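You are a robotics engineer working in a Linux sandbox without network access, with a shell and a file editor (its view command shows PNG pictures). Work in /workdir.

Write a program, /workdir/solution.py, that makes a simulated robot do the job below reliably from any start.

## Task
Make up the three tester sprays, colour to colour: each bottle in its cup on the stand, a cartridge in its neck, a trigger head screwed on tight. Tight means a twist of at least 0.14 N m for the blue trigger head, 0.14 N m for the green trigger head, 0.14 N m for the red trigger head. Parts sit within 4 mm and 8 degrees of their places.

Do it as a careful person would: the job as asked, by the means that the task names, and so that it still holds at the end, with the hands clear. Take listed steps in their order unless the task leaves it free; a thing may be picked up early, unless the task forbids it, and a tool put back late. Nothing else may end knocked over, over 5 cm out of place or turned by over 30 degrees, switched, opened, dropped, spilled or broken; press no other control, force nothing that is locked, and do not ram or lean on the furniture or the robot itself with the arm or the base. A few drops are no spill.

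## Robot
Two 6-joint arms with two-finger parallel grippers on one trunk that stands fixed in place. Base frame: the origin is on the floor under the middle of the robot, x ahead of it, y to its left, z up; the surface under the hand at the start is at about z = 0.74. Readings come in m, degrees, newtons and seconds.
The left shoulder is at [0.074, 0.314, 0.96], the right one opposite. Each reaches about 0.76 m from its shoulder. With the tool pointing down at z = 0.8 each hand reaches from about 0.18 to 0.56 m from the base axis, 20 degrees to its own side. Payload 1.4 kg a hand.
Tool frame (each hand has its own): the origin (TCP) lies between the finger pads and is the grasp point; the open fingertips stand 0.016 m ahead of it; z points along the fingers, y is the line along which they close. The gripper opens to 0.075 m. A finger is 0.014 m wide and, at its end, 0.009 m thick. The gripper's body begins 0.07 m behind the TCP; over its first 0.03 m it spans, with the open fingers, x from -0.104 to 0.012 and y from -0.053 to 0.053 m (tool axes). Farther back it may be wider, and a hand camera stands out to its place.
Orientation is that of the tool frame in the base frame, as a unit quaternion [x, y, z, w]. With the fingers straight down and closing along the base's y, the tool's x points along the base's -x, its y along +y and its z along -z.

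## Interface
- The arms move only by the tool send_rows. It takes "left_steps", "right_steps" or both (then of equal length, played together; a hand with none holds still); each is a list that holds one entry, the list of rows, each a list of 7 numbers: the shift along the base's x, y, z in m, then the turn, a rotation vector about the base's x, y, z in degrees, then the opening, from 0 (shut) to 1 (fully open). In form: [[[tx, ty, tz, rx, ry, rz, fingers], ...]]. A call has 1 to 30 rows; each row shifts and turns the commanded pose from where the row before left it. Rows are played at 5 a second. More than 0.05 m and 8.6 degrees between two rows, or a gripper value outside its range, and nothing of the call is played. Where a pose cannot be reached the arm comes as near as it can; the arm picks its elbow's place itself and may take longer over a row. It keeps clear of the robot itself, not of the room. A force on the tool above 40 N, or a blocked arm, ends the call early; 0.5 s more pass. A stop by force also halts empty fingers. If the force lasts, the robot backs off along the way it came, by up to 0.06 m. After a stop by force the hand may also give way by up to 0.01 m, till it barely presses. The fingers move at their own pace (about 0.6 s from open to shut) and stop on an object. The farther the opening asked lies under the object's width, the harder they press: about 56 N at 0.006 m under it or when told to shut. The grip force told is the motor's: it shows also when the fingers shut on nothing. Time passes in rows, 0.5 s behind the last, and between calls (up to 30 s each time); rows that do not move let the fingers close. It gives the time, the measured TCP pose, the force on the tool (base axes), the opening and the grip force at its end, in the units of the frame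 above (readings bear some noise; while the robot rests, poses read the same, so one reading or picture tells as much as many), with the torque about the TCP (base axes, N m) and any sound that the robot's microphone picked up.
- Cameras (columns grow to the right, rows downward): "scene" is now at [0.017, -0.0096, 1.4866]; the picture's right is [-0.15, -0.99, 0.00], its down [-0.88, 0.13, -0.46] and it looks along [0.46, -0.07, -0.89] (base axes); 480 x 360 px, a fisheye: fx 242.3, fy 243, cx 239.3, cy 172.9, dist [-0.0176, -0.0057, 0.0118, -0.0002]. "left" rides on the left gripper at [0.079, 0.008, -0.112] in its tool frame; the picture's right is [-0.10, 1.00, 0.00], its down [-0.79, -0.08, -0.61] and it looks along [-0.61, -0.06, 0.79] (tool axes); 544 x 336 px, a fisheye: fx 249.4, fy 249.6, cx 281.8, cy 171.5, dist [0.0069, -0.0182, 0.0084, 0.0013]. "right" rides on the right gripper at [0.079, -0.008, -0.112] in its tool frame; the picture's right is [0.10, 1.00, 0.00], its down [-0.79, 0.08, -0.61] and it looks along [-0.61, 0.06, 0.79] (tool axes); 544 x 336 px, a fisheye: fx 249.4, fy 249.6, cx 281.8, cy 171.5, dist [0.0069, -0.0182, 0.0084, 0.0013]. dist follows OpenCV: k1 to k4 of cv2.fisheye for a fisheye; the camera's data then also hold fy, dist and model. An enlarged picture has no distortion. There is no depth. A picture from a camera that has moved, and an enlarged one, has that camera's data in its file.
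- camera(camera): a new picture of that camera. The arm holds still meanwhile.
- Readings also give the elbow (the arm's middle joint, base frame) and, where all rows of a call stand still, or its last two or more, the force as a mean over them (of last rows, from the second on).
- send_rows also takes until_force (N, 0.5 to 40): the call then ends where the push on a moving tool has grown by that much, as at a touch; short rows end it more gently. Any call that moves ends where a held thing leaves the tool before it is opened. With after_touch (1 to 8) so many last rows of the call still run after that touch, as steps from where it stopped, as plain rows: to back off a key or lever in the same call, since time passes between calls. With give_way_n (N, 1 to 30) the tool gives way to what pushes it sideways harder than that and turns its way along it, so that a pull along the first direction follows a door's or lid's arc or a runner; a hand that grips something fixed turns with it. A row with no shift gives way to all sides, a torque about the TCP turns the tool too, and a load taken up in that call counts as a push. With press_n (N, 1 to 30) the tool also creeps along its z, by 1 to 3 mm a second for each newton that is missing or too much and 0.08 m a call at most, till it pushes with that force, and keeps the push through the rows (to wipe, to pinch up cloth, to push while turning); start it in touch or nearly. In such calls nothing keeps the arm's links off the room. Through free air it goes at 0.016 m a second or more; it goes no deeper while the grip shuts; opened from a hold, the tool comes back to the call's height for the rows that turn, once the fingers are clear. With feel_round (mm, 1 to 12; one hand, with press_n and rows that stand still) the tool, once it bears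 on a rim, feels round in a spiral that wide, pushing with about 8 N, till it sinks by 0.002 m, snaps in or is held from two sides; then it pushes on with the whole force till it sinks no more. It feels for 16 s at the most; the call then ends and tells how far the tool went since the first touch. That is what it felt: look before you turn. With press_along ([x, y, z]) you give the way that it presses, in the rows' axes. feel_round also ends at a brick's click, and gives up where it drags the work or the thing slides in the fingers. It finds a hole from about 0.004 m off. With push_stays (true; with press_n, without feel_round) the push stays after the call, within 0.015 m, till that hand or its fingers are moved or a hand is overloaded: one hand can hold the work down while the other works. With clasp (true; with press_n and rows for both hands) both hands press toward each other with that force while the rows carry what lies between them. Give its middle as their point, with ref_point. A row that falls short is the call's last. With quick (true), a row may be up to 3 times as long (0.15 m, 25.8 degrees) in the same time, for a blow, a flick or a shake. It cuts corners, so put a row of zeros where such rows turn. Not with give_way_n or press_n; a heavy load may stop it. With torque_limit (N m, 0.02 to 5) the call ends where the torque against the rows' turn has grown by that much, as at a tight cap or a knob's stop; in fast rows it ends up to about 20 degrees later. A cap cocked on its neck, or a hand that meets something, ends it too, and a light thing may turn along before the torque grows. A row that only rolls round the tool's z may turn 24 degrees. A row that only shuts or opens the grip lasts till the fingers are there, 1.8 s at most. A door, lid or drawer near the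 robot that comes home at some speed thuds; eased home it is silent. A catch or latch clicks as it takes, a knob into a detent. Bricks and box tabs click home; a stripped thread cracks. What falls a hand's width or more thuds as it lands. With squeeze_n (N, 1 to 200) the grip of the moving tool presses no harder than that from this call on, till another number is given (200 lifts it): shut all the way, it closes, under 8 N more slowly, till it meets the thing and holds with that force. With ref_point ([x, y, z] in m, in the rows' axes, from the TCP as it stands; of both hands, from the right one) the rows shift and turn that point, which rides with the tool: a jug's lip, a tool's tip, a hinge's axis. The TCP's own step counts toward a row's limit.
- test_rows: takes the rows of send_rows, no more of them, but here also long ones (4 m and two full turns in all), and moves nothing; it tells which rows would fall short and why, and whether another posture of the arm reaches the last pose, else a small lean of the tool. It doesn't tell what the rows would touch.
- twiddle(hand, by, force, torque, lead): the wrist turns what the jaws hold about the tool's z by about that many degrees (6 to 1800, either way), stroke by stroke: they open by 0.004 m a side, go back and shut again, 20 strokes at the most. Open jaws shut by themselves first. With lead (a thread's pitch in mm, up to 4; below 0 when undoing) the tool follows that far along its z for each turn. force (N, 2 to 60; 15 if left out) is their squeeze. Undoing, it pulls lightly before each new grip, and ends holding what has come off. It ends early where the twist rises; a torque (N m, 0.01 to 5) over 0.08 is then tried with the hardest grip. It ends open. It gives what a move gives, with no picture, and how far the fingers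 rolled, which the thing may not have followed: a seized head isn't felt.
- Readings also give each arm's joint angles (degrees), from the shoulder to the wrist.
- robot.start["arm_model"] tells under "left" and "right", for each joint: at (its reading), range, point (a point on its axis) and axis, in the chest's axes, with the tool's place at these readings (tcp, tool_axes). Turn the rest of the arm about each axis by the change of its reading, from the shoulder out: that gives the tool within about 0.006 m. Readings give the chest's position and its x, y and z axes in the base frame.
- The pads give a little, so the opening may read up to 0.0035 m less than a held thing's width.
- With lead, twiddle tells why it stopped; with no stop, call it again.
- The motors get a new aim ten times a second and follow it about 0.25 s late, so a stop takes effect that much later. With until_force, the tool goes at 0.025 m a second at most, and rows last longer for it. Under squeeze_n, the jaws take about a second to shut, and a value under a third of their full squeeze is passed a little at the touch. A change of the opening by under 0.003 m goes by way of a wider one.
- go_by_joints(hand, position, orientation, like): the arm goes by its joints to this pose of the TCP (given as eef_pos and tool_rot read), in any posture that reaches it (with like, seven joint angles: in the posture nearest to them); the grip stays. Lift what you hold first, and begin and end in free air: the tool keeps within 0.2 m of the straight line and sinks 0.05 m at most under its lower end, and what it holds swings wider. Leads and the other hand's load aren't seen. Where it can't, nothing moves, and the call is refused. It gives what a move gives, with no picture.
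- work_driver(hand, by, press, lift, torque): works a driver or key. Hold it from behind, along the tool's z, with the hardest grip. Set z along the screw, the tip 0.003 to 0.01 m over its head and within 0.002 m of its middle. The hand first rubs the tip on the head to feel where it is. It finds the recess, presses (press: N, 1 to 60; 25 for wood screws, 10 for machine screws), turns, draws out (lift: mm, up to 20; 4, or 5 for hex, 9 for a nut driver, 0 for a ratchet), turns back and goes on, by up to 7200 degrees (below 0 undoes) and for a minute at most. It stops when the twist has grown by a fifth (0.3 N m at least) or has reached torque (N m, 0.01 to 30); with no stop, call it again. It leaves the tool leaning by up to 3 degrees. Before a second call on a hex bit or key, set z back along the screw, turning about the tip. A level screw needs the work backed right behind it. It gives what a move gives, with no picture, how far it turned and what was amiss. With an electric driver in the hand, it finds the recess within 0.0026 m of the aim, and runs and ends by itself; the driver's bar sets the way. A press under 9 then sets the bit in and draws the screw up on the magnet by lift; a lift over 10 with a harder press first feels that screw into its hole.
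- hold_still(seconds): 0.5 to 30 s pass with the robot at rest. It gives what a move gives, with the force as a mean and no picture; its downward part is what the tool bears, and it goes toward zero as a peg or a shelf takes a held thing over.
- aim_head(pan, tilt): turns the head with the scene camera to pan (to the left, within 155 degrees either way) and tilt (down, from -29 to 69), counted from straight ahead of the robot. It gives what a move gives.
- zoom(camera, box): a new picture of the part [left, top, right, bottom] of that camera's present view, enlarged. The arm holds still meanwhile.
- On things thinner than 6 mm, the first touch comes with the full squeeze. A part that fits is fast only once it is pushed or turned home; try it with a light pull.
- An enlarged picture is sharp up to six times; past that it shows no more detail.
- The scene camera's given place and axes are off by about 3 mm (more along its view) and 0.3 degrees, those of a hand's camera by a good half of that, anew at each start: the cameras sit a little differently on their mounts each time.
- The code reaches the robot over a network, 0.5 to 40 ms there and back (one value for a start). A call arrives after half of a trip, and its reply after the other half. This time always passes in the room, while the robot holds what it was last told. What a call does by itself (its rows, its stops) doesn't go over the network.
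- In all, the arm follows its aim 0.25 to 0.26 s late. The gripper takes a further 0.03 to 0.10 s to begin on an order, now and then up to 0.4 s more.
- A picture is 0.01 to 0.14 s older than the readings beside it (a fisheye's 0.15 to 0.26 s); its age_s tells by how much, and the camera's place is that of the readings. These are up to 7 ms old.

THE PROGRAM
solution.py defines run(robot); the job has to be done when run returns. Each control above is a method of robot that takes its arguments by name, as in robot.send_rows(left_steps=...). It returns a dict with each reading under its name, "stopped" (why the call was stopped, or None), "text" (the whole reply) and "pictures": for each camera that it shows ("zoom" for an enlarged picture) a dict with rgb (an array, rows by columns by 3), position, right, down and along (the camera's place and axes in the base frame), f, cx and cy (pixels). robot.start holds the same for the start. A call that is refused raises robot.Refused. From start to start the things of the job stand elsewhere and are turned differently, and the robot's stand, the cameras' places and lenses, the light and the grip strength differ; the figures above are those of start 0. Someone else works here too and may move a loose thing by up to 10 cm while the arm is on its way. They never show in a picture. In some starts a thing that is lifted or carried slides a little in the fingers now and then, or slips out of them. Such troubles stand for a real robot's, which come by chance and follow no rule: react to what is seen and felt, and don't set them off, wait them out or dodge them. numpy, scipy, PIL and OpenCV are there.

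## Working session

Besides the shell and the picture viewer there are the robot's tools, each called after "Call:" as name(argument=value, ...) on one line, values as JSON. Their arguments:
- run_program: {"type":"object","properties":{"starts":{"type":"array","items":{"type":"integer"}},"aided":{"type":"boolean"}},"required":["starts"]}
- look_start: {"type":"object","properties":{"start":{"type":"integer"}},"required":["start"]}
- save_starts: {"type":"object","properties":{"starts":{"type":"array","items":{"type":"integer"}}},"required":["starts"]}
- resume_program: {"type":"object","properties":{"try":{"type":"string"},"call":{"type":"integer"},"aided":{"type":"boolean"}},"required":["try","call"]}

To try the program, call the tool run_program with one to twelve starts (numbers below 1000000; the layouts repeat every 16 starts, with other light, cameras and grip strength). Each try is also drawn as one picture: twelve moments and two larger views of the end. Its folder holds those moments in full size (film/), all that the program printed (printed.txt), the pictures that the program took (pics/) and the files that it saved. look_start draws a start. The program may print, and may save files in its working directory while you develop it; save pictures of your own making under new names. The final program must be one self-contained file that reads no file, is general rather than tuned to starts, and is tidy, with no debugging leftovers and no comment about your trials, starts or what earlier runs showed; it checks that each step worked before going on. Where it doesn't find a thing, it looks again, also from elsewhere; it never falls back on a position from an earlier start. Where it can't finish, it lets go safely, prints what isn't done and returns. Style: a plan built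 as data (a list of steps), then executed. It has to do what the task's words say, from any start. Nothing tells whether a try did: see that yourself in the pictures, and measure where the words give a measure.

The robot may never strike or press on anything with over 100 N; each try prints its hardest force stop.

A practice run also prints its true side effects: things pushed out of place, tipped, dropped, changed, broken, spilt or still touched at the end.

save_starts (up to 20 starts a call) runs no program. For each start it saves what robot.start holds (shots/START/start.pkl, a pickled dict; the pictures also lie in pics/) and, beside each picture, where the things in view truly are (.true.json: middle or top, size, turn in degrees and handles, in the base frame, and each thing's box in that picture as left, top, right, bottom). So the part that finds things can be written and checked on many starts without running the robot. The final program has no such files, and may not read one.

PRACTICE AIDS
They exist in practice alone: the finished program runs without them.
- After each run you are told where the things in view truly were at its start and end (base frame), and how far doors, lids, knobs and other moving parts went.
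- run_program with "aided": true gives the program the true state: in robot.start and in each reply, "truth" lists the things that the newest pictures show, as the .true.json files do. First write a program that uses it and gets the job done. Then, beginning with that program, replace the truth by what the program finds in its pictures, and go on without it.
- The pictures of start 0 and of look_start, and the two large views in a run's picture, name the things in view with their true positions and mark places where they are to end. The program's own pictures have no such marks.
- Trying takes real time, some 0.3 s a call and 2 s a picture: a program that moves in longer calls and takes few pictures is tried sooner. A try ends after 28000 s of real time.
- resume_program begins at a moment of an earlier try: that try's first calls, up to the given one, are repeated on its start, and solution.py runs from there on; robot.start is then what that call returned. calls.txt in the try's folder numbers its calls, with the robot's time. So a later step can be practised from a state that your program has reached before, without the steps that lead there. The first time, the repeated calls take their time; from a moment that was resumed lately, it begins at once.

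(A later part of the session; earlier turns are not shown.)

Call:
resume_program(try="012_start4", call=396, aided=true)

```text
start 4: the program ran to its end; ended at 743 s after 30 calls; force stops 0; side effects: tester head green is still touched; picture: runs/013_start4/film.png
truly, at the start (base frame, m): tester stand middle [0.442, 0.005, 0.76], turned -72.0 degrees; blue tester bottle middle [0.453, 0.354, 0.816], turned -90.0 degrees; blue cartridge middle [0.543, 0.266, 0.774], turned -90.0 degrees; green tester bottle middle [0.543, 0.354, 0.816], turned -90.0 degrees; green cartridge middle [0.363, 0.266, 0.774], turned -90.0 degrees; red tester bottle middle [0.363, 0.354, 0.816], turned -90.0 degrees; red cartridge middle [0.453, 0.266, 0.774], turned -90.0 degrees; blue trigger head middle [0.546, -0.284, 0.836], turned -5.0 degrees; green trigger head middle [0.456, -0.276, 0.836], turned -5.0 degrees; red trigger head middle [0.366, -0.269, 0.836], turned -5.0 degrees; sprayer board middle [0.457, -0.265, 0.796], turned -95.0 degrees; blue dishcloth middle [0.381, -0.602, 0.753]; shelf divider middle [0.36, 0.547, 0.775], turned 0.0 degrees; yellow tray middle [0.58, -0.602, 0.752], turned -90.0 degrees; shelf divider middle [0.41, 0.547, 0.775], turned 0.0 degrees; shelf divider middle [0.46, 0.547, 0.775], turned 0.0 degrees
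truly, at the end (base frame, m): tester stand middle [0.456, 0.016, 0.761], turned -85.0 degrees; blue tester bottle middle [0.45, 0.134, 0.817], turned -83.0 degrees; blue cartridge middle [0.449, 0.133, 0.869], turned -133.0 degrees; green tester bottle middle [0.462, 0.017, 0.821], turned -92.0 degrees; green cartridge middle [0.463, 0.016, 0.874], turned 168.0 degrees; red tester bottle middle [0.472, -0.1, 0.817], turned -84.0 degrees; red cartridge middle [0.472, -0.099, 0.869], turned -73.0 degrees; blue trigger head middle [0.546, -0.284, 0.836], turned -5.0 degrees; green trigger head middle [0.464, 0.028, 0.86], turned 169.0 degrees; red trigger head middle [0.366, -0.269, 0.836], turned -5.0 degrees; tester leaflet middle [0.722, 0.033, 0.873], turned -92.0 degrees; sprayer board middle [0.457, -0.265, 0.796], turned -95.0 degrees; bottle board middle [0.452, 0.316, 0.756], turned -90.0 degrees; blue dishcloth middle [0.381, -0.602, 0.753]
.0, 2.3, -3.8] T [0.01, -0.61, 1.58] gap 23.3 ([0.448, 0.019, 0.859], -177.0, 1) ([0.448, 0.007, 0.821], -79.0, 1) ([0.443, 0.005, 0.761], -72.0, 0)
cw hd -89.5/-96.6 [ 5.39  4.05 -1.2 ] F [-10.5, 2.0, -3.9] T [0.0, -0.61, 1.75] gap 23.4 ([0.45, 0.019, 0.86], -177.0, 2) ([0.449, 0.007, 0.822], -79.0, 2) ([0.443, 0.005, 0.761], -72.0, 1)
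cw hd -91.1/-98.1 [ 6.41  4.64 -0.89] F [-9.7, 1.1, -4.7] T [-0.04, -0.62, 1.76] gap 23.3 ([0.451, 0.02, 0.86], -179.0, 2) ([0.451, 0.009, 0.822], -80.0, 2) ([0.444, 0.006, 0.761], -73.0, 1)
cw hd -92.3/-99.6 [ 7.62  5.33 -0.96] F [-10.1, 2.6, -4.6] T [0.03, -0.62, 1.77] gap 23.3 ([0.453, 0.021, 0.86], -180.0, 2) ([0.452, 0.01, 0.822], -81.0, 2) ([0.445, 0.007, 0.761], -74.0, 1)
cw hd -93.9/-101.1 [ 7.98  5.39 -1.2 ] F [-9.5, 2.8, -4.5] T [-0.01, -0.64, 1.79] gap 23.3 ([0.454, 0.022, 0.86], 179.0, 2) ([0.453, 0.011, 0.822], -83.0, 2) ([0.447, 0.009, 0.761], -75.0, 1)
cw hd -95.2/-102.6 [ 8.51  6.01 -1.29] F [-10.4, 3.1, -2.4] T [-0.01, -0.71, 1.8] gap 23.3 ([0.455, 0.023, 0.86], 178.0, 2) ([0.454, 0.012, 0.822], -84.0, 1) ([0.448, 0.01, 0.761], -77.0, 1)
cw hd -97.8/-104.1 [11.51  8.   -1.37] F [-9.9, 3.1, -4.9] T [-0.04, -0.65, 1.46] gap 23.4 ([0.46, 0.026, 0.859], 175.0, 1) ([0.458, 0.014, 0.821], -86.0, 1) ([0.453, 0.013, 0.76], -79.0, 0)
cw hd -97.9/-105.6 [11.36  8.02 -1.36] F [-8.5, 2.3, -3.2] T [0.0, -0.67, 1.77] gap 23.4 ([0.46, 0.026, 0.86], 175.0, 1) ([0.458, 0.014, 0.821], -86.0, 1) ([0.453, 0.013, 0.761], -79.0, 0)
cw hd -99.1/-107.1 [11.8   8.52 -1.41] F [-10.0, 3.2, -4.9] T [-0.05, -0.75, 1.95] gap 23.4 ([0.461, 0.026, 0.86], 174.0, 1) ([0.459, 0.015, 0.821], -87.0, 1) ([0.453, 0.013, 0.761], -80.0, 0)
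cw hd -100.4/-108.6 [12.35  8.94 -1.44] F [-10.8, 4.0, -4.6] T [0.0, -0.75, 1.94] gap 23.5 ([0.462, 0.027, 0.86], 173.0, 1) ([0.46, 0.015, 0.821], -88.0, 1) ([0.454, 0.014, 0.761], -81.0, 0)
cw hd -102.0/-110.1 [14.02  9.04 -1.18] F [-10.1, 2.7, -4.2] T [-0.01, -0.87, 1.91] gap 23.5 ([0.463, 0.027, 0.86], 172.0, 1) ([0.461, 0.016, 0.821], -90.0, 1) ([0.455, 0.015, 0.761], -83.0, 0)
cw hd -103.3/-111.6 [14.18  9.38 -1.18] F [-10.0, 4.5, -5.2] T [-0.11, -0.76, 1.96] gap 23.5 ([0.464, 0.028, 0.86], 170.0, 1) ([0.461, 0.017, 0.821], -91.0, 1) ([0.456, 0.016, 0.761], -84.0, 0)
cw hd -104.7/-113.1 [14.55  9.61 -1.21] F [-10.1, 2.7, -4.3] T [-0.04, -0.81, 1.98] gap 23.8 ([0.464, 0.028, 0.86], 169.0, 1) ([0.462, 0.017, 0.821], -92.0, 1) ([0.456, 0.016, 0.76], -85.0, 0)
real time 331 {'send_rows': 84, 'camera': 2} cpu 1
```

```bash
cd /workdir; cut -c1-220 runs/013_start4/printed.txt | head -24
```

```text
ease hd -85.9/-86.1 [ 1.67 -0.12  2.42] F [7.3, -3.9, 3.5] T [0.08, 0.08, 0.0] gap 22.9 ([0.447, 0.017, 0.855], -176.0, 0) ([0.448, 0.006, 0.817], -77.0, 0) ([0.442, 0.005, 0.76], -72.0, 0)
open hd -85.9/-86.1 [0.87 0.2  1.49] F [6.9, -3.1, 3.0] T [-0.05, 0.09, -0.09] gap 50.0 ([0.446, 0.017, 0.855], -175.0, 0) ([0.447, 0.006, 0.817], -77.0, 0) ([0.442, 0.005, 0.76], -72.0, 0)
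wait hd -85.9/-86.1 [0.58 0.12 1.38] F [8.1, -3.0, 1.7] T [-0.02, 0.14, -0.1] gap 50.0 ([0.446, 0.017, 0.855], -175.0, 0) ([0.447, 0.006, 0.817], -77.0, 0) ([0.442, 0.005, 0.76], -72.0, 0)
wait hd -85.9/-86.1 [0.38 0.12 1.39] F [6.0, -3.7, 2.0] T [0.0, 0.06, -0.04] gap 50.0 ([0.446, 0.017, 0.855], -175.0, 0) ([0.447, 0.006, 0.817], -77.0, 0) ([0.442, 0.005, 0.76], -72.0, 0)
wait hd -86.0/-86.1 [0.09 0.13 1.29] F [6.1, -2.6, 1.6] T [0.01, 0.06, -0.05] gap 50.0 ([0.446, 0.017, 0.855], -175.0, 0) ([0.447, 0.006, 0.817], -77.0, 0) ([0.442, 0.005, 0.76], -72.0, 0)
back hd -80.4/-80.1 [ 0.17  0.6  -3.48] F [8.0, -4.6, 1.5] T [-0.01, 0.08, -0.1] gap 50.0 ([0.446, 0.017, 0.855], -175.0, 0) ([0.447, 0.006, 0.817], -77.0, 0) ([0.442, 0.005, 0.76], -72.0, 0)
grip hd -79.8/-80.1 [-0.4   0.46 -3.8 ] F [6.9, -4.5, 1.7] T [0.0, 0.09, -0.11] gap 23.1 ([0.445, 0.018, 0.855], -171.0, 0) ([0.446, 0.007, 0.817], -73.0, 0) ([0.442, 0.005, 0.76], -72.0, 0)
cw hd -82.0/-81.6 [-1.07 -0.14 -1.42] F [-6.0, 2.9, -2.2] T [0.01, -0.11, 0.07] gap 23.1 ([0.445, 0.017, 0.86], -173.0, 0) ([0.447, 0.006, 0.821], -75.0, 0) ([0.442, 0.005, 0.76], -72.0, 0)
cw hd -83.1/-83.1 [ 0.59  1.6  -2.31] F [-7.7, 4.5, -2.9] T [0.0, -0.11, 0.13] gap 23.1 ([0.446, 0.017, 0.859], -175.0, 0) ([0.447, 0.006, 0.821], -76.0, 0) ([0.442, 0.005, 0.76], -72.0, 0)
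cw hd -84.2/-84.6 [ 0.72  1.5  -2.03] F [-8.1, 3.5, -4.1] T [-0.02, -0.13, 0.2] gap 23.1 ([0.446, 0.017, 0.859], -176.0, 0) ([0.447, 0.006, 0.821], -77.0, 0) ([0.442, 0.005, 0.76], -72.0, 0)
cw hd -84.8/-86.1 [ 1.73  1.85 -1.89] F [-7.8, 4.6, -3.8] T [-0.02, -0.13, 0.43] gap 23.1 ([0.447, 0.017, 0.859], -176.0, 0) ([0.447, 0.006, 0.821], -78.0, 0) ([0.442, 0.005, 0.76], -72.0, 0)
cw hd -85.6/-87.6 [ 2.34  2.44 -1.74] F [-8.5, 2.6, -3.9] T [-0.02, -0.19, 0.54] gap 22.9 ([0.447, 0.017, 0.859], -176.0, 0) ([0.448, 0.006, 0.821], -78.0, 0) ([0.442, 0.005, 0.76], -72.0, 0)
cw hd -86.3/-89.1 [ 2.66  2.94 -1.77] F [-9.4, 3.3, -3.2] T [-0.02, -0.27, 0.73] gap 22.9 ([0.447, 0.018, 0.859], -177.0, 1) ([0.448, 0.006, 0.821], -78.0, 1) ([0.442, 0.005, 0.76], -72.0, 0)
cw hd -86.9/-90.6 [ 3.09  2.67 -1.73] F [-9.3, 2.8, -3.9] T [-0.04, -0.35, 0.96] gap 22.9 ([0.448, 0.018, 0.859], -177.0, 1) ([0.448, 0.006, 0.821], -78.0, 1) ([0.442, 0.005, 0.76], -72.0, 0)
cw hd -87.6/-92.1 [ 3.53  2.59 -1.81] F [-8.9, 2.9, -4.7] T [-0.03, -0.45, 1.16] gap 22.9 ([0.448, 0.018, 0.859], -177.0, 1) ([0.448, 0.007, 0.821], -78.0, 1) ([0.442, 0.005, 0.76], -72.0, 0)
cw hd -88.2/-93.6 [ 4.25  3.18 -1.79] F [-10.4, 2.4, -4.5] T [0.04, -0.61, 1.43] gap 22.9 ([0.448, 0.018, 0.859], -177.0, 1) ([0.448, 0.007, 0.821], -79.0, 1) ([0.442, 0.005, 0.761], -72.0, 0)
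cw hd -88.8/-95.1 [ 3.98  3.5  -1.77] F [-11.0, 2.3, -3.8] T [0.01, -0.61, 1.58] gap 23.3 ([0.448, 0.019, 0.859], -177.0, 1) ([0.448, 0.007, 0.821], -79.0, 1) ([0.443, 0.005, 0.761], -72.0, 0)
cw hd -89.5/-96.6 [ 5.39  4.05 -1.2 ] F [-10.5, 2.0, -3.9] T [0.0, -0.61, 1.75] gap 23.4 ([0.45, 0.019, 0.86], -177.0, 2) ([0.449, 0.007, 0.822], -79.0, 2) ([0.443, 0.005, 0.761], -72.0, 1)
cw hd -91.1/-98.1 [ 6.41  4.64 -0.89] F [-9.7, 1.1, -4.7] T [-0.04, -0.62, 1.76] gap 23.3 ([0.451, 0.02, 0.86], -179.0, 2) ([0.451, 0.009, 0.822], -80.0, 2) ([0.444, 0.006, 0.761], -73.0, 1)
cw hd -92.3/-99.6 [ 7.62  5.33 -0.96] F [-10.1, 2.6, -4.6] T [0.03, -0.62, 1.77] gap 23.3 ([0.453, 0.021, 0.86], -180.0, 2) ([0.452, 0.01, 0.822], -81.0, 2) ([0.445, 0.007, 0.761], -74.0, 1)
cw hd -93.9/-101.1 [ 7.98  5.39 -1.2 ] F [-9.5, 2.8, -4.5] T [-0.01, -0.64, 1.79] gap 23.3 ([0.454, 0.022, 0.86], 179.0, 2) ([0.453, 0.011, 0.822], -83.0, 2) ([0.447, 0.009, 0.761], -75.0, 1)
cw hd -95.2/-102.6 [ 8.51  6.01 -1.29] F [-10.4, 3.1, -2.4] T [-0.01, -0.71, 1.8] gap 23.3 ([0.455, 0.023, 0.86], 178.0, 2) ([0.454, 0.012, 0.822], -84.0, 1) ([0.448, 0.01, 0.761], -77.0, 1)
cw hd -97.8/-104.1 [11.51  8.   -1.37] F [-9.9, 3.1, -4.9] T [-0.04, -0.65, 1.46] gap 23.4 ([0.46, 0.026, 0.859], 175.0, 1) ([0.458, 0.014, 0.821], -86.0, 1) ([0.453, 0.013, 0.76], -79.0, 0)
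cw hd -97.9/-105.6 [11.36  8.02 -1.36] F [-8.5, 2.3, -3.2] T [0.0, -0.67, 1.77] gap 23.4 ([0.46, 0.026, 0.86], 175.0, 1) ([0.458, 0.014, 0.821], -86.0, 1) ([0.453, 0.013, 0.761], -79.0, 0)
```

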